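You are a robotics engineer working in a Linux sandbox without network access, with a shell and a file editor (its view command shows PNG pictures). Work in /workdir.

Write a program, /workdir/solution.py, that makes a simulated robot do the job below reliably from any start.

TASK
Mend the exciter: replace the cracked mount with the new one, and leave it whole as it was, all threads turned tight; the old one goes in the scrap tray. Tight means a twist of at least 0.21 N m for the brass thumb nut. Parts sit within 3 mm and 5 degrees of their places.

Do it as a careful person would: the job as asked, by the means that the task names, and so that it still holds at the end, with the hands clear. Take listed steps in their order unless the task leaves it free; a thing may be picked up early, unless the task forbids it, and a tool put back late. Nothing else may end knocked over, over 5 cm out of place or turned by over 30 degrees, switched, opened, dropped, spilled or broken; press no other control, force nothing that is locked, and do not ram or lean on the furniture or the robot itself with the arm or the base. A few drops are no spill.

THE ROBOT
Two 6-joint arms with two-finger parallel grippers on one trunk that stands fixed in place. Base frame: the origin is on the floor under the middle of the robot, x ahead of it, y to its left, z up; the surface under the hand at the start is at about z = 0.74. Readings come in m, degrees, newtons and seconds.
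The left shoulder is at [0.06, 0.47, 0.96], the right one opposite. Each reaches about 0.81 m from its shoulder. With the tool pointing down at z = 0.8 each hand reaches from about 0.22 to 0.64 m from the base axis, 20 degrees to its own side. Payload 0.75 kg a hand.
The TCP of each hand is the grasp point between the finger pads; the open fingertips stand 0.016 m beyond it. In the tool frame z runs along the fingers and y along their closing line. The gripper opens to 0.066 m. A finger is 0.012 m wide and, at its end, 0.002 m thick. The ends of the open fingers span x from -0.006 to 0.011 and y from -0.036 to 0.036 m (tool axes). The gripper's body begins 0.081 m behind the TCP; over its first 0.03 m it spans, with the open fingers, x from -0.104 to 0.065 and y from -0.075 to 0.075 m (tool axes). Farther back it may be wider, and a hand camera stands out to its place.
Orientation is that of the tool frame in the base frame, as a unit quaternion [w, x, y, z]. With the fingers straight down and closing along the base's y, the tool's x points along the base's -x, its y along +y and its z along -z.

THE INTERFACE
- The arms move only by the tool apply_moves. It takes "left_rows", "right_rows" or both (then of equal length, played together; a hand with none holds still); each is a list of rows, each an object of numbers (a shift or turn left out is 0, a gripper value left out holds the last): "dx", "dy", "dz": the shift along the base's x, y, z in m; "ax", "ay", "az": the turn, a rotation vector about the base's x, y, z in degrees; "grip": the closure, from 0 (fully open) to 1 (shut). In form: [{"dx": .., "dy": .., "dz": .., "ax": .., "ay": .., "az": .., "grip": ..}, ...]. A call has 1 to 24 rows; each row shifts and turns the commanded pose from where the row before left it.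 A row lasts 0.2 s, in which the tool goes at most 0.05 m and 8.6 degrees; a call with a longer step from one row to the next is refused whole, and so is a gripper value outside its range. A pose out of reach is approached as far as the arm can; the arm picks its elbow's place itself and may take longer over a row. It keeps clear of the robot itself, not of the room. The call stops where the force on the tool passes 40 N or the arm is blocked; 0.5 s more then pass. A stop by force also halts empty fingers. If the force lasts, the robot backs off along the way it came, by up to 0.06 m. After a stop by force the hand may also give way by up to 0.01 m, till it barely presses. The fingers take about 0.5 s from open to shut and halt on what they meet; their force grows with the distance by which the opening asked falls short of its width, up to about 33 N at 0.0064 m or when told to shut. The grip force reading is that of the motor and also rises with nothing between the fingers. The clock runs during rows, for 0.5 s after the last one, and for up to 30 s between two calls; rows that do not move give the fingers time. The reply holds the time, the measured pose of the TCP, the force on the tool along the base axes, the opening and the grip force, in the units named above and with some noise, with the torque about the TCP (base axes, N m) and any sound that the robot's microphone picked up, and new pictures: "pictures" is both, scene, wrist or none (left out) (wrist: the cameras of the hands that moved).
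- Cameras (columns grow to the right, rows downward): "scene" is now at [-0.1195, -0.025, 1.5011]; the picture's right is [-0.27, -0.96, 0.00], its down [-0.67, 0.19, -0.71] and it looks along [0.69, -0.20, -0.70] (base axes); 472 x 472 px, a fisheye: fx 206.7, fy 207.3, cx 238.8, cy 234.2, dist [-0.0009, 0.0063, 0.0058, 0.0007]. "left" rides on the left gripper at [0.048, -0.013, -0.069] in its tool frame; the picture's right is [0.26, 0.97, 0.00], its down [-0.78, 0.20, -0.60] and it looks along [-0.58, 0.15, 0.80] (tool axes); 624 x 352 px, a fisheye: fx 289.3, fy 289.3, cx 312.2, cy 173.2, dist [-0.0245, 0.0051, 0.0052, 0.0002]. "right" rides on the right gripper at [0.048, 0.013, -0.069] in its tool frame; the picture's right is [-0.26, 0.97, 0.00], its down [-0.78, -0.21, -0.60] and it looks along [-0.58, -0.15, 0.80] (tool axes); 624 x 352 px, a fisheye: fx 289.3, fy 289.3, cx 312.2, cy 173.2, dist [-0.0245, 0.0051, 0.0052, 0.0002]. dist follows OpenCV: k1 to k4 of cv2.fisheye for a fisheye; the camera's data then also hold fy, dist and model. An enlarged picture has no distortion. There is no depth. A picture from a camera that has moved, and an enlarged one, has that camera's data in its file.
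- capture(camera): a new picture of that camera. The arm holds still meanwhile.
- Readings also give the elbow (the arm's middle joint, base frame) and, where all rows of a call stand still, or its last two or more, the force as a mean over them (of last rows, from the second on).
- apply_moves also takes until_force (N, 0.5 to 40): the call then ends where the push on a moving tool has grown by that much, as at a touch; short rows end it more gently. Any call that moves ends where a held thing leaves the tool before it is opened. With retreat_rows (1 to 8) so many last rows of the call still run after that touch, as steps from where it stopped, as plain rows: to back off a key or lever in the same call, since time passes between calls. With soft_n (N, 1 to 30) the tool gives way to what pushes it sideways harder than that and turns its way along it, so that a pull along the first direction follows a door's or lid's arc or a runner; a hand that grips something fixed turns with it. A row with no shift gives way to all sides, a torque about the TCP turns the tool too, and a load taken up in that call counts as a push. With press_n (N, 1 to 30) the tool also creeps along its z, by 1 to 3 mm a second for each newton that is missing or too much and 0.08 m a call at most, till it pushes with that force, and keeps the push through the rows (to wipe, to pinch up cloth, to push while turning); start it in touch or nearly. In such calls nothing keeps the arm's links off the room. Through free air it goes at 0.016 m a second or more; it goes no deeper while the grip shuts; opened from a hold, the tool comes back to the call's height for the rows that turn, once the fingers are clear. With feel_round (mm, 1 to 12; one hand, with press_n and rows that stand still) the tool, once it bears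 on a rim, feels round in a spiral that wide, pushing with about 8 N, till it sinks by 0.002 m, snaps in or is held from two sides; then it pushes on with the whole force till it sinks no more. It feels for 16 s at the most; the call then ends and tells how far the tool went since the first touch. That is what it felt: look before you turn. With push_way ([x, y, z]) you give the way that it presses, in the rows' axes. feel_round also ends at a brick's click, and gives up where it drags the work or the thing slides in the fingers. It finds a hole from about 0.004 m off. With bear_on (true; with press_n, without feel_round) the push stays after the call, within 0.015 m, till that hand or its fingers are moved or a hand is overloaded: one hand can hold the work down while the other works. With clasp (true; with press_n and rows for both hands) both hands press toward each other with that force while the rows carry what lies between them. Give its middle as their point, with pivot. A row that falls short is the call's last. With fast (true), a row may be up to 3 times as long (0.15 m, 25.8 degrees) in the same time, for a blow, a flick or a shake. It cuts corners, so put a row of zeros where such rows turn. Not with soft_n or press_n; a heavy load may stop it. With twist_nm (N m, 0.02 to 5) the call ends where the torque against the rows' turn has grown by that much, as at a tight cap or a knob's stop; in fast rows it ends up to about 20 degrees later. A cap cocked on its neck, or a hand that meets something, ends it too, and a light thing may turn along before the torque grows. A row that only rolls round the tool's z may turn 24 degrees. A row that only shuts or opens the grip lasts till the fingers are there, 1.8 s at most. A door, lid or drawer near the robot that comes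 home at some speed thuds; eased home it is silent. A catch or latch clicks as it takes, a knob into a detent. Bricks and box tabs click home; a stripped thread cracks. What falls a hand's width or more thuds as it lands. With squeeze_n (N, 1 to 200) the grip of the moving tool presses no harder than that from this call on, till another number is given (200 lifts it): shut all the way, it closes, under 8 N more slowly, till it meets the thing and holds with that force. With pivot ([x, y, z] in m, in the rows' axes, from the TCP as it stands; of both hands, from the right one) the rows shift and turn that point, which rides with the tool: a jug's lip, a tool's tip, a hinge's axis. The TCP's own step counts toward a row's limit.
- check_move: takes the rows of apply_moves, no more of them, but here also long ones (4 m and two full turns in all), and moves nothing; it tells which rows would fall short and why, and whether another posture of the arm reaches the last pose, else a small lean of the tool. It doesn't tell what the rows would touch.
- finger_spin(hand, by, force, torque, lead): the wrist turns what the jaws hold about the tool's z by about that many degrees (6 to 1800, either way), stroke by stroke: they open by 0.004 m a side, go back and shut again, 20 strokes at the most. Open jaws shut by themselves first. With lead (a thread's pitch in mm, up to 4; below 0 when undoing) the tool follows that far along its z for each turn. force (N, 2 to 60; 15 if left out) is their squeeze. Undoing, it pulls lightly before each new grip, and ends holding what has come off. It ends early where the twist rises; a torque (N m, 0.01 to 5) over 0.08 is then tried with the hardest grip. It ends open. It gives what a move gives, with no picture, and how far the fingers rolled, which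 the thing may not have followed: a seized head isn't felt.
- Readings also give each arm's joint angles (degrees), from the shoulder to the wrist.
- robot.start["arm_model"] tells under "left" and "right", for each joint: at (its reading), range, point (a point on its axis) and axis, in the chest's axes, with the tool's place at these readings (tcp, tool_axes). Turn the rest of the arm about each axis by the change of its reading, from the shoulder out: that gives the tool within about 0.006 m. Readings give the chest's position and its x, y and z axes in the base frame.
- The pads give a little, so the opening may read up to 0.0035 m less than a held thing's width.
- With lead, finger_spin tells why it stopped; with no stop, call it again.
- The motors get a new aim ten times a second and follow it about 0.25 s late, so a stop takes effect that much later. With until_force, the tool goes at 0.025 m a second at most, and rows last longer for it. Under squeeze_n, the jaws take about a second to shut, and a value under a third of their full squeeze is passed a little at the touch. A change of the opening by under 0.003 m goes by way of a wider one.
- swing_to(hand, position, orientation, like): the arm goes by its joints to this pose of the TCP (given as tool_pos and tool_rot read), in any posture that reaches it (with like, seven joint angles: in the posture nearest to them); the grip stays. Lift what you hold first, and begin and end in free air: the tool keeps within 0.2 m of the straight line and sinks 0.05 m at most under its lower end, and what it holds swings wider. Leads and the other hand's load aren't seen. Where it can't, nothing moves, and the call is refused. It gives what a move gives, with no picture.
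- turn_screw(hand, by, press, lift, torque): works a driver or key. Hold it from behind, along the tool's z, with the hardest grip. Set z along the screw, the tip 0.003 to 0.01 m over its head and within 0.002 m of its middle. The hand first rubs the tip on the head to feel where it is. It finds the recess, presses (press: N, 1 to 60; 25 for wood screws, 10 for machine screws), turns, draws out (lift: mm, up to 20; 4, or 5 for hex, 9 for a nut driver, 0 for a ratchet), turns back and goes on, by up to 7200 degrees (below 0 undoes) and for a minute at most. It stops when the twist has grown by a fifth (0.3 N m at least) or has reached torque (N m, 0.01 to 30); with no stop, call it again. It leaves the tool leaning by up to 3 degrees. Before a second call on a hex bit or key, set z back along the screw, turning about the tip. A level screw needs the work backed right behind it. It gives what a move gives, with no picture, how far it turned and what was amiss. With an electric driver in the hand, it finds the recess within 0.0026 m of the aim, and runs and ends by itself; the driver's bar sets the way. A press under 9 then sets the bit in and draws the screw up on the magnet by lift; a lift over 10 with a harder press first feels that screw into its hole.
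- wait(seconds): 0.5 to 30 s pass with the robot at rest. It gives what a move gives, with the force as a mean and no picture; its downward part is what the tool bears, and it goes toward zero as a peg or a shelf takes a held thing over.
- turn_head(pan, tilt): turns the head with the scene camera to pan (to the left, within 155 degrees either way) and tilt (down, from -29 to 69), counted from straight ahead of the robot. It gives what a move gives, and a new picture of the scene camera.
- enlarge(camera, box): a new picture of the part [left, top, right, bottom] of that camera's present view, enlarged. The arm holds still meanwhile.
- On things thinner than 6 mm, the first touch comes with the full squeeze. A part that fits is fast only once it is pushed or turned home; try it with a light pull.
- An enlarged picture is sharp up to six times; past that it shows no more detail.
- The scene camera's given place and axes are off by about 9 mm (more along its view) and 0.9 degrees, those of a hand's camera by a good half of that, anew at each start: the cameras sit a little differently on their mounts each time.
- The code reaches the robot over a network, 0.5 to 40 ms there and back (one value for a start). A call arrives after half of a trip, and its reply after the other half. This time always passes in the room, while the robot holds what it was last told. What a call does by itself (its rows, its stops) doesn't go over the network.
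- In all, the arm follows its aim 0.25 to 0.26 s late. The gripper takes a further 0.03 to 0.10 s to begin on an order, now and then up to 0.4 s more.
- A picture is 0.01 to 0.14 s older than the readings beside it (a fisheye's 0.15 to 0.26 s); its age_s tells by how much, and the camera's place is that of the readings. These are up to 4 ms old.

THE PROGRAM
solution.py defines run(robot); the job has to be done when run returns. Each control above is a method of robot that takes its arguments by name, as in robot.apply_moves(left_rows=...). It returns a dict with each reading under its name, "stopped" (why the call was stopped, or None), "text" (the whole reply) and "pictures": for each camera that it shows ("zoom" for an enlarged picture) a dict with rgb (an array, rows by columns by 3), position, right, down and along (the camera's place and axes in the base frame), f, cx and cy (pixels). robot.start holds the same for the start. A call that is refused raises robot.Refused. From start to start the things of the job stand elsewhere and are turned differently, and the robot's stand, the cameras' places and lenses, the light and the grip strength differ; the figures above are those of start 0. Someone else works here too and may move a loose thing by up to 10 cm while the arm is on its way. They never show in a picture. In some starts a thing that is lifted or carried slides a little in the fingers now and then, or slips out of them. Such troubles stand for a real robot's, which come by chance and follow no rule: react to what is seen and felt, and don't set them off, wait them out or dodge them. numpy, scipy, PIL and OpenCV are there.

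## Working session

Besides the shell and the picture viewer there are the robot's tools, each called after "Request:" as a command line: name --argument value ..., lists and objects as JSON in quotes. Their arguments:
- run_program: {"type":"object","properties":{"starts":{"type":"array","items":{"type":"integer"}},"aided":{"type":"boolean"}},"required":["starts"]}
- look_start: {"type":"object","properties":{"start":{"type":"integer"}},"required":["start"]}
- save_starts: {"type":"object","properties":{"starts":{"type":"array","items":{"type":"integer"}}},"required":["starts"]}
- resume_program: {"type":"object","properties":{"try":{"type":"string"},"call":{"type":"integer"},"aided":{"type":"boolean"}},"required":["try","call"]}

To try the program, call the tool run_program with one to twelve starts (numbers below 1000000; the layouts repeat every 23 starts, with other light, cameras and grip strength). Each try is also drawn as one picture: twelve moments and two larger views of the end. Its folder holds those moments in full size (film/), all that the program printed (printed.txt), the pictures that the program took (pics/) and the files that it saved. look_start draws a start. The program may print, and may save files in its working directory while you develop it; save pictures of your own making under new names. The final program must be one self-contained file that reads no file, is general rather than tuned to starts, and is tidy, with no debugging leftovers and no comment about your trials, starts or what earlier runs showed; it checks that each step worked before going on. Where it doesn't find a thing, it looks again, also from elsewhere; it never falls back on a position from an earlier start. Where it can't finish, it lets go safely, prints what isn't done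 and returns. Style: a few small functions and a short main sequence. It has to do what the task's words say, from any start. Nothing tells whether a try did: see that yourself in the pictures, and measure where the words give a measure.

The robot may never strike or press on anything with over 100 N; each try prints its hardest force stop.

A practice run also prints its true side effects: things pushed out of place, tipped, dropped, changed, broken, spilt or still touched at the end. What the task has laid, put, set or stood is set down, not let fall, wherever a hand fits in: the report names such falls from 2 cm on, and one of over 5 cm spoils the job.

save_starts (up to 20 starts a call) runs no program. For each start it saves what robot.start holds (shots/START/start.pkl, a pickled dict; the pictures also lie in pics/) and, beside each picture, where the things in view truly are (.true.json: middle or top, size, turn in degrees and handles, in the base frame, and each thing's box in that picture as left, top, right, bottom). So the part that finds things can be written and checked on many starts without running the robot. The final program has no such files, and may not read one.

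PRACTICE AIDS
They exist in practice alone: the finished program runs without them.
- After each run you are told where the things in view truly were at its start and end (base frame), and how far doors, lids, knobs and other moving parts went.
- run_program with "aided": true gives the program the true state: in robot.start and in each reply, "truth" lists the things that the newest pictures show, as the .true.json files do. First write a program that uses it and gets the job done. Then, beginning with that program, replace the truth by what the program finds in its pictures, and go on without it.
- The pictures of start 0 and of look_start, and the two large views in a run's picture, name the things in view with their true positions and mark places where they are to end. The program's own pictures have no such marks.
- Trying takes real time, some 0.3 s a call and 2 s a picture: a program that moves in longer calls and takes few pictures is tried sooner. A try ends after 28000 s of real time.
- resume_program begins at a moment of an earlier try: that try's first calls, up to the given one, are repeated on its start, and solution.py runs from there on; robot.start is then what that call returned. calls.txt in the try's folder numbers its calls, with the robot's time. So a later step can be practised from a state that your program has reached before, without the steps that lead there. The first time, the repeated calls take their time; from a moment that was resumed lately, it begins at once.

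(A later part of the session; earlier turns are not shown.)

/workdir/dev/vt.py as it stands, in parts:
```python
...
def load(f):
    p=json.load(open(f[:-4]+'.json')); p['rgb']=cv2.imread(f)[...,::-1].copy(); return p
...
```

```bash
cd /workdir/runs; awk '/^DROP/{n++} n>=1' 043_start7/notes.txt | grep -v '^   settle\|^   mv\|^look' | awk '/^  seek/{s=$0; split($0,a," "); if (a[5]>b){b=a[5]; k=$0}; next} {if(k){print k; k=""; b=0}; print}' | cut -c1-150 | grep -v '^  shot' | awk '!s[$0]++' | head -120
```

```text
DROP right nut [67.8 -244.6 73.6] 30.33
  seek right nut 0.35 0.64 [78.3 -242.4 14.9] 89.31
  seek right nut 0.18 0.49 [170.4 268.0 5.1] 25.44
  seek right nut 0.34 0.66 [76.9 -241.9 16.2] 89.78
  seek right nut 0.16 0.69 [-5.6 -74.9 54.4] 0.00
  seek right nut 0.37 0.65 [99.2 -243.0 14.6] 90.84
  seek right nut 0.34 0.60 [97.3 -243.1 15.1] 90.32
  seek right nut 0.31 0.67 [97.9 -242.8 15.0] 90.52
  seek right nut 0.31 0.62 [98.0 -243.0 14.8] 88.34
  seek right nut 0.27 0.59 [98.6 -242.7 14.1] 88.84
  seek right nut 0.27 0.50 [19.2 -202.3 7.2] 24.21
  seek right nut 0.20 0.53 [-40.3 -196.0 19.0] 89.75
  seek right nut 0.15 0.34 [-5.4 62.2 52.1] 25.35
cal left 0.74
  seek right nut 0.17 0.33 [24.9 126.1 19.1] 89.81
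  seek right nut 0.15 0.49 [-43.7 328.2 16.2] 84.66
  seek right nut 0.33 0.63 [89.0 -242.3 0.0] 0.00
  seek right nut 0.15 0.17 [166.2 -83.2 14.5] 90.28
  seek right nut 0.11 0.42 [4.5 -29.2 59.7] 90.11
  seek right nut 0.17 0.36 [31.6 112.0 17.9] 25.72
  seek right nut 0.15 0.36 [168.7 289.2 8.9] 27.14
TROUBLE drop the right nut is not to be seen
  seek right nut 0.35 0.68 [78.3 -242.4 14.9] 89.42
PLAN right nut [73.0 -196.1 80.0] 14.27 ('right', 30, 1, -4, -7, 44, 42)
  locate right nut [1.5 -1.3 -1.6 -0.1 1.2 5.1] -> [79.8 -243.8 13.4] 0.74
  locate right nut [0.4 -0.4 -0.2 0.8 0.2 2.3] -> [80.2 -244.2 13.2] 0.77
at r tip [89.3 -242.6 9.5] z [-3.9 -0.2] F [2.2 0.9 3.3] Tz 0.02 gap 43.90 0.00 q6 16.5 t 498.5 
shut r tip [89.3 -242.6 9.1] z [-3.9 0.0] F [7.7 2.1 7.8] Tz 0.04 gap 27.30 32.40 q6 16.3 t 499.8 
lifted r tip [89.7 -243.6 103.3] z [-3.7 0.2] F [3.9 0.2 -5.5] Tz -0.03 gap 27.20 33.20 q6 16.7 t 503.7 
  locate right nut [0.3 0.1 -0.0 -0.2 0.5 -0.3] -> [81.1 -244.6 107.9] 0.72
DROP right nut [67.4 -196.5 77.8] 44.53
  seek right nut 0.32 0.62 [29.4 -224.7 2.2] 26.56
  seek right nut 0.18 0.44 [170.4 268.0 5.2] 25.39
  seek right nut 0.34 0.70 [30.7 -224.2 0.0] 0.00
LIES right nut [30.7 -224.2 0.0] 0.00 -122.62 t 519.30
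CHECKPOINT 5 calls 229 t None
STEP 6 mend
SPOT right nut 61.59 [90.0 -220.0] 0.00
PLAN right nut [90.0 -220.0 0.0] 55.83 ('right', 30, 51, 10, 20, 10, 0)
  locate right nut [3.5 -2.0 -0.0 0.0 -0.0 0.0] -> [34.2 -226.1 -0.0] 0.42
  locate right nut [3.6 -2.3 -0.2 0.0 -0.0 -0.0] -> [34.4 -226.5 -0.2] 0.44
TROUBLE mend the right nut is not where it was
  seek right nut 0.31 0.66 [35.9 -225.1 15.0] 180.00
  seek right nut 0.30 0.70 [39.7 -220.6 13.7] 92.04
  seek right nut 0.18 0.47 [170.4 268.0 5.2] 25.48
  seek right nut 0.32 0.65 [28.1 -225.4 3.7] 22.26
  seek right nut 0.16 0.50 [-9.4 -73.9 53.7] 9.22
  seek right nut 0.40 0.65 [35.6 -224.8 15.0] 180.00
  seek right nut 0.30 0.84 [40.0 -231.1 13.3] 92.58
SPOT right nut 74.17 [110.0 -300.0] 0.00
PLAN right nut [110.0 -300.0 0.0] 49.41 ('right', 15, 90, 3, 11, 17, 93)
  locate right nut [6.8 1.8 2.1 0.1 8.5 0.5] -> [46.8 -229.3 15.3] 0.27
  locate right nut [5.8 0.6 -2.9 0.8 24.4 -0.2] -> [45.8 -230.4 10.4] 0.35
  seek bed 0.23 0.85 [1.8 1.2 -0.0] 0.00
check bed 0.85 [0.6 -0.3 -0.0 0.1 -0.2 0.1]
  seek tray 0.47 0.81 [-52.1 -242.4 3.4] 13.63
check tray 0.85 [-17.4 -3.3 0.1 -0.0 -0.0 5.7]
  seek right nut 0.36 0.75 [35.7 -221.8 -2.6] 25.34
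  seek right nut 0.40 0.82 [35.7 -225.6 15.0] 180.00
SPOT right nut 97.33 [100.0 -300.0] 0.00
PLAN right nut [100.0 -300.0 0.0] 71.03 ('right', 30, -24, -31, -64, 44, 105)
  locate right nut [0.1 -0.6 -2.7 3.1 1.5 -0.0] -> [35.8 -226.2 12.3] 0.74
  locate right nut [0.3 -0.3 0.1 0.6 -0.1 -0.0] -> [36.0 -226.5 12.5] 0.60
at r tip [36.9 -225.5 3.6] z [-26.8 12.2] F [18.4 2.5 2.9] Tz 0.02 gap 44.20 0.10 q6 36.5 t 663.5 
shut r tip [34.0 -226.2 5.0] z [-27.5 12.0] F [-11.5 -2.4 1.8] Tz -0.11 gap 28.90 33.00 q6 36.4 t 664.8 
lifted r tip [33.9 -226.0 103.0] z [-27.8 12.2] F [24.2 4.1 -1.8] Tz 0.11 gap 28.90 33.20 q6 40.2 t 668.7 
  locate right nut [-1.3 -0.5 3.0 0.9 1.9 0.0] -> [34.9 -226.8 113.8] 0.54
  locate right nut [-0.1 0.5 0.1 -1.2 -0.4 0.0] -> [96.2 -294.5 35.9] 0.56
down r tip [101.7 -303.0 14.7] z [17.6 -35.7] F [-12.3 -5.1 8.5] Tz -0.13 gap 28.80 32.80 q6 118.8 t 680.3 
  part [-3.2 6.2 18.2] 107.99
  locate right nut [-5.8 1.0 -2.7 0.2 -0.6 -2.3] -> [90.8 -292.4 12.1] 0.63
SPOT right nut 25.46 [120.0 -290.0] 0.00
PLAN right nut [120.0 -290.0 0.0] 19.98 ('right', 30, -63, -11, -33, 37, 42)
  locate right nut [-2.2 2.9 -0.1 -0.0 0.5 -0.7] -> [88.6 -289.6 12.0] 0.75
  locate right nut [0.1 -0.1 0.7 -0.2 0.2 0.1] -> [88.7 -289.7 12.6] 0.76
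at r tip [93.4 -297.5 6.6] z [-4.5 9.6] F [9.7 -0.1 -0.9] Tz 0.06 gap 43.80 0.10 q6 67.0 t 708.6 
shut r tip [93.6 -298.0 6.4] z [-4.4 9.4] F [5.6 0.1 -0.2] Tz 0.04 gap 26.50 32.90 q6 67.2 t 709.9 
lifted r tip [93.4 -300.0 103.4] z [-4.4 8.9] F [3.2 -0.2 -5.6] Tz -0.01 gap 26.50 33.30 q6 69.8 t 713.8 
  locate right nut [0.6 -0.3 0.9 0.5 0.2 -0.2] -> [89.2 -291.6 110.6] 0.69
  locate right nut [-0.6 0.7 0.5 -0.3 -0.2 0.0] -> [115.5 -286.3 27.7] 0.71
down r tip [127.3 -293.7 7.2] z [29.3 -18.9] F [-11.3 -2.8 6.2] Tz 0.10 gap 26.50 32.90 q6 97.1 t 725.0 
  part [-2.9 3.2 5.8] 42.42
  seek right nut 0.23 0.66 [115.8 -285.7 0.1] 0.00
  seek right nut 0.46 0.88 [115.4 -285.4 0.0] 0.00
MENDED right nut [115.4 -285.4 0.0] 0.00
CHECKPOINT 6 calls 310 t None
STEP 7 drop
PLAN right nut [29.6 -288.0 80.0] 5.16 ('right', 30, 12, 15, 14, 15, 0)
  locate right nut [-0.3 0.6 -0.1 -0.0 0.0 -0.0] -> [115.1 -284.8 -0.0] 0.83
  locate right nut [0.4 -0.0 -0.0 -0.0 -0.0 -0.0] -> [115.5 -284.8 -0.1] 0.82
at r tip [116.0 -284.9 5.0] z [14.8 3.1] F [2.4 -0.1 3.5] Tz 0.03 gap 43.90 0.00 q6 0.8 t 754.9 
shut r tip [115.8 -284.9 4.6] z [14.7 3.0] F [-5.9 -0.4 4.2] Tz -0.02 gap 27.10 33.50 q6 0.8 t 756.2 
lifted r tip [115.5 -285.8 113.3] z [14.4 2.8] F [1.6 -0.6 -6.3] Tz -0.01 gap 27.10 33.00 q6 1.2 t 760.3 
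  locate right nut [0.6 -0.3 -0.5 -1.0 -0.5 -0.0] -> [116.0 -285.7 109.1] 0.77
DROP right nut [34.6 -289.3 75.1] 32.35
  seek right nut 0.28 0.80 [62.6 -277.7 15.1] 89.63
LIES right nut [62.6 -277.7 15.1] 89.63 -151.92 t 775.30
CHECKPOINT 7 calls 330 t None
STEP 8 mend
SPOT right nut 26.39 [100.0 -300.0] 0.00
PLAN right nut [100.0 -300.0 0.0] 19.28 ('right', 30, 28, 17, 101, -31, 42)
  locate right nut [1.8 -0.3 -2.5 -0.2 -1.1 -2.2] -> [64.4 -277.9 12.7] 0.75
  locate right nut [0.1 -0.4 0.0 -0.8 -0.3 -1.1] -> [64.5 -278.3 12.7] 0.79
at r tip [56.3 -281.2 9.3] z [14.5 7.8] F [-1.7 -0.2 2.6] Tz 0.04 gap 43.90 0.20 q6 -23.0 t 800.4 
shut r tip [57.5 -281.4 9.3] z [14.8 7.8] F [-0.2 0.1 4.7] Tz 0.07 gap 27.20 33.40 q6 -22.8 t 801.7 
lifted r tip [56.7 -282.7 105.0] z [14.5 7.6] F [-0.3 -0.6 -6.3] Tz -0.07 gap 27.20 33.20 q6 -19.2 t 805.5 
  locate right nut [0.3 0.1 0.5 0.3 -0.0 0.1] -> [64.5 -279.2 109.6] 0.69
  locate right nut [0.0 0.0 -0.6 -1.4 0.5 0.1] -> [100.3 -293.2 23.7] 0.68
down r tip [101.9 -302.8 8.8] z [5.9 -29.3] F [-14.7 -3.6 6.5] Tz -0.07 gap 26.90 33.30 q6 -64.0 t 817.4 
  part [1.0 5.4 4.8] 41.00
  seek right nut 0.28 0.87 [103.5 -295.3 -8.9] 0.00
SPOT right nut 645.32 [100.0 -300.0] 0.00
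PLAN right nut [100.0 -300.0 0.0] 640.04 ('right', 30, -49, 35, -34, 35, 0)
TROUBLE mend the right nut is out of reach
  seek bed 0.26 0.85 [1.8 1.2 -0.0] 0.00
check bed 0.85 [-0.0 -0.0 0.0 -0.0 -0.0 -0.0]
  seek tray 0.50 0.86 [-51.6 -242.0 2.8] 13.24
check tray 0.89 [-1.7 3.5 -6.2 -13.3 4.8 -93.8]
SPOT right nut 643.22 [100.0 -300.0] 0.00
PLAN right nut [100.0 -300.0 0.0] 637.94 ('right', 30, -49, 35, -34, 35, 0)
```

```bash
cd /workdir/runs; python - <<'E'
import pickle
L=pickle.load(open('043_start7/log.pkl','rb'))
n=0
for i,(name,kw,r) in enumerate(L):
    if r['pictures'] and 128<i<175:
        T=[t for t in r.get('truth',[]) if 'nut' in t['name']]
        print(i,name,list(r['pictures']),[ (t['centre'],t.get('size'),t.get('yaw')) for t in T][-1:])
print([t for t in L[150][2]['truth'] if 'nut' in t['name']][-1]); print(L[150][2]['pictures'])
E
ls 043_start7/pics | head -70 | tr '\n' ' '; sed -n 1,3p 043_start7/calls.txt; cat ../dev/vt.py | head -40
```

```text
129 apply_moves ['right'] [([0.595, -0.168, 0.759], [0.03, 0.03, 0.015], -112.0)]
131 apply_moves ['right'] [([0.595, -0.168, 0.759], [0.03, 0.03, 0.015], -112.0)]
137 apply_moves ['right'] [([0.596, -0.168, 0.871], [0.03, 0.03, 0.015], -112.0)]
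145 enlarge ['zoom'] [([0.578, -0.319, 0.766], [0.03, 0.03, 0.015], -82.0)]
146 enlarge ['zoom'] [([0.578, -0.319, 0.766], [0.03, 0.03, 0.015], -82.0)]
147 enlarge ['zoom'] [([0.578, -0.319, 0.766], [0.03, 0.03, 0.015], -82.0)]
148 enlarge ['zoom'] [([0.578, -0.319, 0.766], [0.03, 0.03, 0.015], -82.0)]
151 apply_moves ['right'] [([0.578, -0.319, 0.766], [0.03, 0.03, 0.015], -82.0)]
154 apply_moves ['right'] [([0.578, -0.319, 0.766], [0.03, 0.03, 0.015], -82.0)]
157 apply_moves ['right'] [([0.578, -0.319, 0.766], [0.03, 0.03, 0.015], -82.0)]
160 apply_moves ['right'] [([0.578, -0.319, 0.766], [0.03, 0.03, 0.015], -82.0)]
163 apply_moves ['right'] [([0.578, -0.319, 0.766], [0.03, 0.03, 0.015], -82.0)]
166 apply_moves ['right'] [([0.578, -0.319, 0.766], [0.03, 0.03, 0.015], -82.0)]
169 apply_moves ['right'] [([0.578, -0.319, 0.766], [0.03, 0.03, 0.015], -82.0)]
172 apply_moves ['right'] [([0.578, -0.319, 0.766], [0.03, 0.03, 0.015], -82.0)]
{'name': 'brass thumb nut', 'centre': [0.578, -0.319, 0.766], 'size': [0.03, 0.03, 0.015], 'yaw': -82.0, 'tilt': 90, 'foot_top_z': [0.746, 0.785]}
{}
000_left.json 000_left.png 000_right.json 000_right.png 000_scene.json 000_scene.png 007_scene.json 007_scene.png 008_zoom.json 008_zoom.png 009_zoom.json 009_zoom.png 010_zoom.json 010_zoom.png 012_zoom.json 012_zoom.png 014_right.json 014_right.png 018_right.json 018_right.png 023_right.json 023_right.png 025_right.json 025_right.png 045_right.json 045_right.png 066_right.json 066_right.png 081_right.json 081_right.png 097_right.json 097_right.png 116_right.json 116_right.png 130_right.json 130_right.png 136_right.json 136_right.png 138_right.json 138_right.png 145_right.json 145_right.png 150_right.json 150_right.png 155_right.json 155_right.png 162_right.json 162_right.png 164_right.json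 164_right.png 171_right.json 171_right.png 180_zoom.json 180_zoom.png 181_zoom.json 181_zoom.png 182_zoom.json 182_zoom.png 183_zoom.json 183_zoom.png 187_right.json 187_right.png 190_right.json 190_right.png 193_right.json 193_right.png 197_right.json 197_right.png 200_right.json 200_right.png 1 2.2 s apply_moves
2 6.0 s apply_moves
3 8.2 s apply_moves
# offline helpers
import json, glob, pickle, time, os
for f in ('p1_geom.py','p2_view.py','p3_parts.py'): exec(open('/workdir/dev/'+f).read())
np.set_printoptions(precision=4, suppress=True, linewidth=170)
def load(f):
    p=json.load(open(f[:-4]+'.json')); p['rgb']=cv2.imread(f)[...,::-1].copy(); return p
def draw(v, things, screens=(), k=2, col=(0,0,255), im=None):
    if im is None: im=cv2.resize(v.rgb[...,::-1],None,fx=k,fy=k,interpolation=cv2.INTER_CUBIC)
    P,_=v.contour(things,screens,spacing=2.0)
    for u in v.project(carry(inv(v.pose),P)): cv2.circle(im,tuple(int(x) for x in ((u+.5)*k-.5)*16),12,col,-1,cv2.LINE_AA,4)
    return im
def grid(ims,cols,f='/workdir/dev/m.png',w=None):
    if w: ims=[cv2.resize(i,(w,int(i.shape[0]*w/i.shape[1])),interpolation=cv2.INTER_AREA) for i in ims]
    H=max(i.shape[0] for i in ims);W=max(i.shape[1] for i in ims)
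    out=np.zeros((H*-(-len(ims)//cols),W*cols,3),np.uint8)
    for n,i in enumerate(ims): out[n//cols*H:n//cols*H+i.shape[0],n%cols*W:n%cols*W+i.shape[1]]=i
    cv2.imwrite(f,out)
def q2R(q): return Rotation.from_quat([q[1],q[2],q[3],q[0]]).as_matrix()
def toolpose(o,h): return pose(o[h+'_tool_pos'], q2R(o[h+'_tool_rot']))
def piclog(run):
    """[(file, camera, last readings)] for pictures of a run"""
    log=pickle.load(open(run+'/log.pkl','rb')); files=sorted(f for f in glob.glob(run+'/pics/*.png') if not os.path.basename(f).startswith('000')); out=[]; last=None; i=0
    for name,kw,o in log:
        if 'left_tool_pos' in o: last=o
        for c in sorted(o['pictures']):
            out.append((files[i],kw.get('camera',c),last)); i+=1
    assert i==len(files)
    return out
from scipy.spatial import cKDTree
def refine(build, g, sg, items, iters=3, reach=2, verbose=True, refit=True):
    """items: dicts with view, frame, guess, spread, screens, arg. build(g,arg)->things. shared geometry g with prior sd sg"""
    g=np.array(g,float); g0=g.copy(); sg=np.array(sg,float)
    for it in range(iters):
        H=np.diag(1/sg**2); b=(g0-g)/sg**2; rs=[]; back={}
        built={}
        def B(j,arg):
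            if (j,arg) not in built: built[j,arg]=build(g+(np.eye(len(g))[j]*1e-4 if j>=0 else 0),arg)
            return built[j,arg]
        for I in items:
            v=I['view']; W=lambda j:[(s,I['frame']@p) for s,p in B(j,I.get('arg'))]
```

```bash
cd /workdir; ls; ls dev; wc -l dev/p*.py; ls runs | tail -30
```

```text
__pycache__
dev
pics
runs
shots
solution.py
start0
a.txt
b.txt
bak036
bak037
bak039
bak042
base.py
build.sh
build036.txt
build037.txt
build038.txt
build039.txt
build040.txt
build042.txt
dbg.py
drift.py
drops.py
droptest.py
e1.py
e10.py
e11.py
e12.py
e13.py
e14.py
e15.py
e16.py
e17.py
e2.py
e3.py
e37.py
e38.py
e39.py
e4.py
e40.py
e41.py
e42.py
e43.py
e44.py
e45.py
e46.py
e5.py
e6.py
e7.py
e8.py
e9.py
ed.py
faults.py
feels.py
final.sh
loc.pkl
m.png
m2.png
mont.py
nips.py
o1.txt
o2.txt
old_p4_hand.txt
old_x3.txt
over.py
p1_geom.py
p2_view.py
p3_parts.py
p4_hand.py
p5_scene.py
p6_plan.py
p7_work.py
plat.py
plot.py
stalls.py
sumr.py
t1.py
t10.py
t11.py
t12.py
t13.py
t14.py
t15.py
t16.py
t17.py
t18.py
t19.py
t2.out
t2.py
t20.py
t21.py
t3.out
t3.py
t4.py
t5.py
t6.py
t7.py
t8.py
t9.py
vt.py
x1.py
x2.py
x3.py
x4.py
x5.py
x6.py
   99 dev/p1_geom.py
  148 dev/p2_view.py
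   65 dev/p3_parts.py
  268 dev/p4_hand.py
  323 dev/p5_scene.py
  148 dev/p6_plan.py
  439 dev/p7_work.py
   15 dev/plat.py
   17 dev/plot.py
 1522 total
041_start171
041_start173
041_start174
041_start175
041_start179
041_start180
042_start122
042_start127
042_start174
042_start180
042_start207
042_start208
042_start209
042_start216
042_start217
042_start222
042_start223
042_start224
043_start0
043_start1
043_start10
043_start11
043_start13
043_start14
043_start16
043_start2
043_start3
043_start5
043_start6
043_start7
```

```bash
cd /workdir/dev; cat p1_geom.py p2_view.py p3_parts.py
```

```text
"""Mend the exciter: take it apart, swap the cracked mount for the new one and put it together again.

Things are found by fitting the edges of their shapes to the pictures. The arms read their poses only roughly, so each
hand corrects its own from what its camera sees of the things that are already known. Every step is checked in a
picture or by the twist on the wrist, and is tried again where it has not worked.
"""
from collections import namedtuple
from contextlib import suppress
from itertools import product
from operator import itemgetter

import cv2
import numpy as np
from scipy.spatial import ConvexHull
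from scipy.spatial.transform import Rotation

# ---------------------------------------------------------------- poses (4 x 4, metres and degrees)


def turn(vector):
    return Rotation.from_rotvec(vector, degrees=True).as_matrix()


def angles(matrix):
    return Rotation.from_matrix(matrix[:3, :3]).as_rotvec(degrees=True)


def pose(place=(0, 0, 0), axes=np.eye(3)):
    matrix = np.eye(4)
    matrix[:3, :3], matrix[:3, 3] = axes, place
    return matrix


def carry(frame, points):
    return np.asarray(points) @ frame[:3, :3].T + frame[:3, 3]


def nudged(frame, step):
    """The frame shifted by step[:3] and turned about its origin by step[3:], both in the outer axes."""
    return pose(frame[:3, 3] + step[:3], turn(step[3:]) @ frame[:3, :3])


def raised(frame, height):
    return pose(frame[:3, 3] + [0, 0, height], frame[:3, :3])


def heading_of(vector):
    return np.degrees(np.arctan2(vector[1], vector[0]))


def tilt_of(frame):
    return np.degrees(np.arccos(np.clip(frame[2, 2], -1, 1)))


def offset(frame, origin):
    """The step that takes origin to frame."""
    return np.r_[frame[:3, 3] - origin[:3, 3], angles(frame[:3, :3] @ origin[:3, :3].T)]


inv, norm, first = np.linalg.inv, np.linalg.norm, itemgetter(0)


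class Solid:
    """A convex piece of a thing, given by its corners. A drawn one shows its edges, a firm one is in the way."""

    def __init__(self, corners, drawn=True, firm=True):
        hull = ConvexHull(corners)
        self.drawn, self.firm = drawn, firm
        self.planes, face = np.unique(hull.equations.round(6) + 0.0, axis=0, return_inverse=True)
        edges = [(*np.delete(simplex, k), face[i], face[j]) for i, simplex in enumerate(hull.simplices)
                 for k, j in enumerate(hull.neighbors[i]) if face[i] < face[j]]
        edges = np.array(edges)
        self.ends, self.sides = hull.points[edges[:, :2]], edges[:, 2:]
        self.sharp = np.einsum("ij,ij->i", *self.planes[self.sides.T, :3]) < 0.8

    def outline(self, eye):
        """The edges that face the eye: the silhouette and the creases."""
        facing = (self.planes @ np.r_[eye, 1] > 0)[self.sides].sum(1)
        return self.ends[(facing == 1) | (facing == 2) & self.sharp]

    def hides(self, eye, points, skin=0.0003):
        start = self.planes @ np.r_[eye, 1] + skin
        slope = (points - eye) @ self.planes[:, :3].T
        cross = -start / np.where(np.abs(slope) < 1e-12, 1e-12, slope)
        enter = np.where(slope < 0, cross, 0).max(1)
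        return enter < np.where(slope >= 0, cross, 1).min(1).clip(max=1)


def box(x, y, low, high, at=(0, 0), rounded=0, **kind):
    arc = rounded * (1 - np.array([(1, 0), (0.866, 0.5), (0.5, 0.866), (0, 1)]))
    return Solid([(at[0] + a * (x / 2 - dx), at[1] + b * (y / 2 - dy), z)
                  for a in (-1, 1) for b in (-1, 1) for dx, dy in arc for z in (low, high)], **kind)


def lathe(*rings, at=(0, 0), lying=None):
    """A round solid through rings of (radius, height); lying puts its axis along y at that height."""
    spoke = np.linspace(0, 2 * np.pi, 32, endpoint=False)
    points = np.array([(at[0] + r * np.cos(a), at[1] + r * np.sin(a), h) for r, h in rings for a in spoke])
    return Solid(points if lying is None else points[:, [0, 2, 1]] + [0, 0, lying])


class View:
    """One picture, with its lens and its edges."""

    def __init__(self, picture):
        self.rgb, self.screens, self.share = picture["rgb"], [], 0
        self.focal = np.array([picture["f"], picture.get("fy", picture["f"])])
        self.centre, self.dist = np.array([picture["cx"], picture["cy"]]), picture.get("dist")
        axes = np.array([picture["right"], picture["down"], picture["along"]]).T
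        self.pose = pose(picture["position"], Rotation.from_matrix(axes).as_matrix())
        self.lab = cv2.cvtColor(self.rgb.astype(np.float32) / 255, cv2.COLOR_RGB2Lab)
        smooth = cv2.GaussianBlur(self.lab, (0, 0), 0.8)
        gx, gy = cv2.Sobel(smooth, -1, 1, 0, scale=0.125), cv2.Sobel(smooth, -1, 0, 1, scale=0.125)
        self.slopes = np.dstack([gx, gy])
        field = np.dstack([(gx * gx - gy * gy).sum(2), 2 * (gx * gy).sum(2)])
        self.field = field / (norm(field, axis=2, keepdims=True) + 3.0 ** 2)

    def project(self, points):
        """Pixels of points given in the camera's frame."""
        flat, depth = points[..., :2], points[..., 2:]
        if self.dist is None:
            return flat / np.maximum(depth, 1e-4) * self.focal + self.centre
        radius = norm(flat, axis=-1, keepdims=True) + 1e-12
        theta = np.arctan2(radius, depth)
        return flat / radius * theta * np.polyval([*self.dist[::-1], 1], theta ** 2) * self.focal + self.centre

    def sample(self, image, pixels):
        pixels = np.float32(pixels)
        return cv2.remap(image, pixels[..., 0], pixels[..., 1], cv2.INTER_LINEAR)

    def contour(self, things, screens=(), spacing=3.0):
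        """Points and directions along the visible edges of things, a list of (solids, frame)."""
        eye, points, ways = self.pose[:3, 3], [], []
        for solids, frame in things:
            ends = carry(frame, np.vstack([s.outline(carry(inv(frame), eye)) for s in solids if s.drawn]))
            span = ends[:, 1] - ends[:, 0]
            sight = ends.mean(1) - eye
            seen = norm(np.cross(span, sight), axis=1) / (sight ** 2).sum(1) * self.focal[0]
            mark = np.arange(0.5, seen.sum() / spacing) * spacing
            edge = np.searchsorted(np.cumsum(seen), mark)
            points.append(ends[edge, 1] - span[edge] * ((np.cumsum(seen)[edge] - mark) / seen[edge])[:, None])
            ways.append(span[edge] / norm(span[edge], axis=1, keepdims=True))
        points, ways = np.vstack(points), np.vstack(ways)
        local = carry(inv(self.pose), points)
        pixels = self.project(local)
        keep = (pixels > 3).all(1) & (pixels < np.array(self.rgb.shape[1::-1]) - 4).all(1)
        keep &= local[:, 2] > 0.5 * norm(local, axis=1)
        points, ways = points[keep], ways[keep]
        for solids, frame in [*things, *screens]:
            back = inv(frame)
            for solid in [solid for solid in solids if solid.firm]:
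                keep = ~solid.hides(carry(back, eye), carry(back, points))
                points, ways = points[keep], ways[keep]
        return points, ways

    def flow(self, points, ways, pivot):
        """Pixels of edge points, the edges' normals, and how the pixels move with a step about the pivot."""
        back = inv(self.pose)
        pixels = self.project(carry(back, points))
        shift = np.stack([self.project(carry(back, points + 1e-5 * e)) - pixels for e in np.eye(3)], -1) / 1e-5
        along = np.einsum("nij,nj->ni", shift, ways)
        normals = along[:, ::-1] * [1, -1] / norm(along, axis=1, keepdims=True)
        return pixels, normals, np.concatenate([shift, np.radians(np.cross((points - pivot)[:, None], shift))], 2)

    def support(self, field, pixels, normals):
        """For each row of pixels, how well the edges there agree with these normals."""
        double = np.c_[normals[:, 0] ** 2 - normals[:, 1] ** 2, 2 * normals.prod(1)]
        return self.sample(field, pixels).reshape(len(pixels), -1) @ double.ravel() / len(normals)

    def unexplained(self, things, blur):
        """The edges that do not belong to these things."""
        field = self.field.copy()
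        for pixel in self.project(carry(inv(self.pose), self.contour(things, spacing=1.5)[0])) if things else []:
            cv2.circle(field, pixel.round().astype(int).tolist(), 2, (0, 0), -1)
        return cv2.GaussianBlur(field, (0, 0), blur)

    def scan(self, field, things, frame, places):
        """The place, among these, where things that ride on a frame lie best on edges: its score and the frame."""
        points, ways = self.contour([(solids, frame @ place) for solids, place in things])
        if len(points) < 12:
            return 0, frame
        points, ways = points[::len(points) // 70 + 1], ways[::len(points) // 70 + 1]
        shifts = places - frame[:3, 3] * [1, 1, 0]
        pixels = self.project(carry(inv(self.pose), points + shifts[:, None]))
        scores = self.support(field, pixels, self.flow(points, ways, frame[:3, 3])[1])
        return scores.max(), pose(shifts[scores.argmax()]) @ frame

    def search(self, pixels, normals, motion, spread):
        """The step, within about spread, that lays most of the contour on edges."""
        rng = np.random.default_rng(0)
        motion = motion @ spread
        steps = rng.normal(size=(3000, 6))
        steps[0] = 0
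        across = np.einsum("ni,nij->nj", normals, motion)
        reach = np.sqrt((across ** 2).sum(1).mean())
        blur = max(reach / 3, 1.5)
        while True:
            field = cv2.GaussianBlur(self.field, (0, 0), blur)
            shape = np.linalg.cholesky(inv(across.T @ across / len(across) / blur ** 2 + 4 * np.eye(6)))
            for _ in range(4):
                moved = pixels + (steps @ motion.reshape(-1, 6).T).reshape(len(steps), -1, 2)
                score = self.support(field, moved, normals) * (1 - 0.01 * (steps ** 2).sum(1))
                best = steps[np.argsort(-score)[:60]]
                steps = np.vstack([best, np.repeat(best, 10, 0) + rng.normal(size=(600, 6)) @ shape.T * 0.5])
            if blur <= 1.5:
                return spread @ best[0]
            blur = max(blur / 1.7, 1.5)

    def nearest_edges(self, pixels, normals, reach):
        """How far along each normal the nearest clear edge lies, and how clear it is (0 to 1)."""
        marks = np.arange(-reach - 1, reach + 1.1, 0.5)
        line = pixels[:, None] + marks[:, None] * normals[:, None]
        slope = sum(self.sample(self.slopes[..., 3 * k:3 * k + 3], line) * normals[:, None, None, k] for k in (0, 1))
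        size = norm(slope, axis=2)
        left, middle, right = size[:, :-2], size[:, 1:-1], size[:, 2:]
        merit = np.sqrt(middle) * ((middle > left) & (middle >= right)) * np.exp(-(marks[1:-1] / reach) ** 2)
        rows, peak = np.arange(len(pixels)), merit.argmax(1)
        left, middle, right = left[rows, peak], middle[rows, peak], right[rows, peak]
        finer = 0.25 * (right - left) / np.maximum(2 * middle - left - right, 1e-6)
        return marks[peak + 1] + finer.clip(-0.3, 0.3), (merit.max(1) > 0) * middle ** 2 / (middle ** 2 + 1.5 ** 2)

    def fit(self, things, frame, spread, screens=()):
        """Where things that ride on one frame are: the frame, its covariance and the share of matching edges.

        The frame is sought within spread: six standard deviations, or a matrix of them.
        """
        spread = np.diag(spread) if np.ndim(spread) == 1 else spread
        guess, information, share = frame, inv(spread @ spread.T), 0.0
        prior = information
        for reach in (None, None, 4, 3, 2, 2):
            points, ways = self.contour([(solids, frame @ place) for solids, place in things], screens)
            if len(points) < 12:
                return guess, inv(prior), 0.0
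            pixels, normals, motion = self.flow(points, ways, frame[:3, 3])
            if reach is None:
                some = slice(None, None, len(points) // 300 + 1)
                width = spread if frame is guess else spread / 4
                frame = nudged(frame, self.search(pixels[some], normals[some], motion[some], width))
                continue
            miss, clear = self.nearest_edges(pixels, normals, reach)
            across, step = np.einsum("ni,nij->nj", normals, motion), np.zeros(6)
            for _ in range(6):
                match = clear / (1 + ((miss - across @ step) / (0.3 * reach)) ** 2) ** 2
                information = across.T * (0.5 * match) @ across + prior
                step = np.linalg.solve(information, across.T @ (0.5 * match * miss) - prior @ offset(frame, guess))
            frame, share = nudged(frame, step), np.mean(clear * (np.abs(miss - across @ step) < 1))
        return frame, inv(information), share


# ---------------------------------------------------------------- shapes, each standing on its own origin

def finger(side):
    """The wedge at the end of a finger and the rest of it, with the inner face of the tip at y = 0."""
    wedge = [(-2.6, 0, 16), (7.6, 0, 16), (-2.6, 2.2, 16), (7.2, 2.2, 16),
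             (-18.4, 4.4, -28.7), (16, 4.4, -28.7), (-18.4, 20.7, -28.7), (16.4, 20.7, -28.7)]
    root = [(x, y, z) for z, xs, ys in ((-26, (-19, 17), (3, 21)), (-45, (-26, 30), (4, 28)), (-80, (-28, 30), (4, 28)))
            for x in xs for y in ys]
    scale = np.array([1, side, 1]) / 1000
    return [Solid(wedge * scale), Solid(root * scale, drawn=False)]


def bore(height, y=0):
    return lathe((0.0045, 0), (0.0045, height), at=(0, y))


FINGERS = {side: finger(side) for side in (1, -1)}
STUDS = {"left": 0.078, "right": -0.078}
STUD_TOP, UNDER_THREAD = 0.079, 0.054
SEATS = {"mount": 0.014, "platform": 0.038, "bush": 0.046, "nut": 0.061}
ROUND = {"mount": 0.024, "bush": 0.015, "nut": 0.015}
SHAPES = {
    "board": [box(0.27, 0.66, -0.012, 0, at=(0.035, 0))],
    "bed": [box(0.1, 0.23, 0, 0.0136)],
    "studs": [lathe((0.004, 0.014), (0.004, 0.0778), (0.003, STUD_TOP), at=(0, y)) for y in STUDS.values()],
    "nut": [lathe((0.008, 0), (0.008, 0.005)), lathe((0.0148, 0.005), (0.0148, 0.015)), bore(0.015)],
    "bush": [lathe((0.015, 0), (0.015, 0.015)), bore(0.015)],
    "mount": [lathe((0.02, 0), (0.02, 0.024)), bore(0.024)],
    "platform": [box(0.052, 0.2, 0, 0.008), *[bore(0.008, y) for y in STUDS.values()], box(0.03, 0.034, 0.008, 0.018),
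                 lathe((0.019, -0.022), (0.021, -0.02), (0.021, 0.02), (0.019, 0.022), lying=0.034),
                 lathe((0.012, -0.032), (0.012, 0.032), lying=0.028)],
    "tray": [box(0.1, 0.12, 0.0297, 0.03, rounded=0.0075, firm=False), box(0.094, 0.114, 0, 0.004, drawn=False),
             *[box(0.003, 0.11, 0, 0.03, at=(x, 0), drawn=False) for x in (-0.0485, 0.0485)],
             *[box(0.09, 0.003, 0, 0.03, at=(0, y), drawn=False) for y in (-0.0585, 0.0585)]],
}


class Part:
    """A thing with its place on whatever carries it: the bed, the tray, a hand or, with None, the bench.

    It notes whether it shows faintly, its place in the hand when gripped, and the hand's lean if it is put aslant.
    """

    def __init__(self, name, place, on=None):
        self.name, self.kind, self.place, self.on = name, name.split()[-1], place, on
        self.faint, self.gripped, self.aslant = False, None, None

    def frame(self):
        return self.place if self.on is None else self.on.frame() @ self.place

    def set(self, frame, on):
        self.place, self.on = frame if on is None else inv(on.frame()) @ frame, on

    def thing(self):
        return SHAPES[self.kind], self.frame()

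    def corners(self, frame):
        return carry(frame, np.vstack([solid.ends.reshape(-1, 3) for solid in SHAPES[self.kind]]))

    def distance(self, points):
        """How far the points are from it at least; below zero inside it."""
        local = carry(inv(self.frame()), points)
        return np.min([(local @ s.planes[:, :3].T + s.planes[:, 3]).max(1) for s in SHAPES[self.kind] if s.firm], 0)
```

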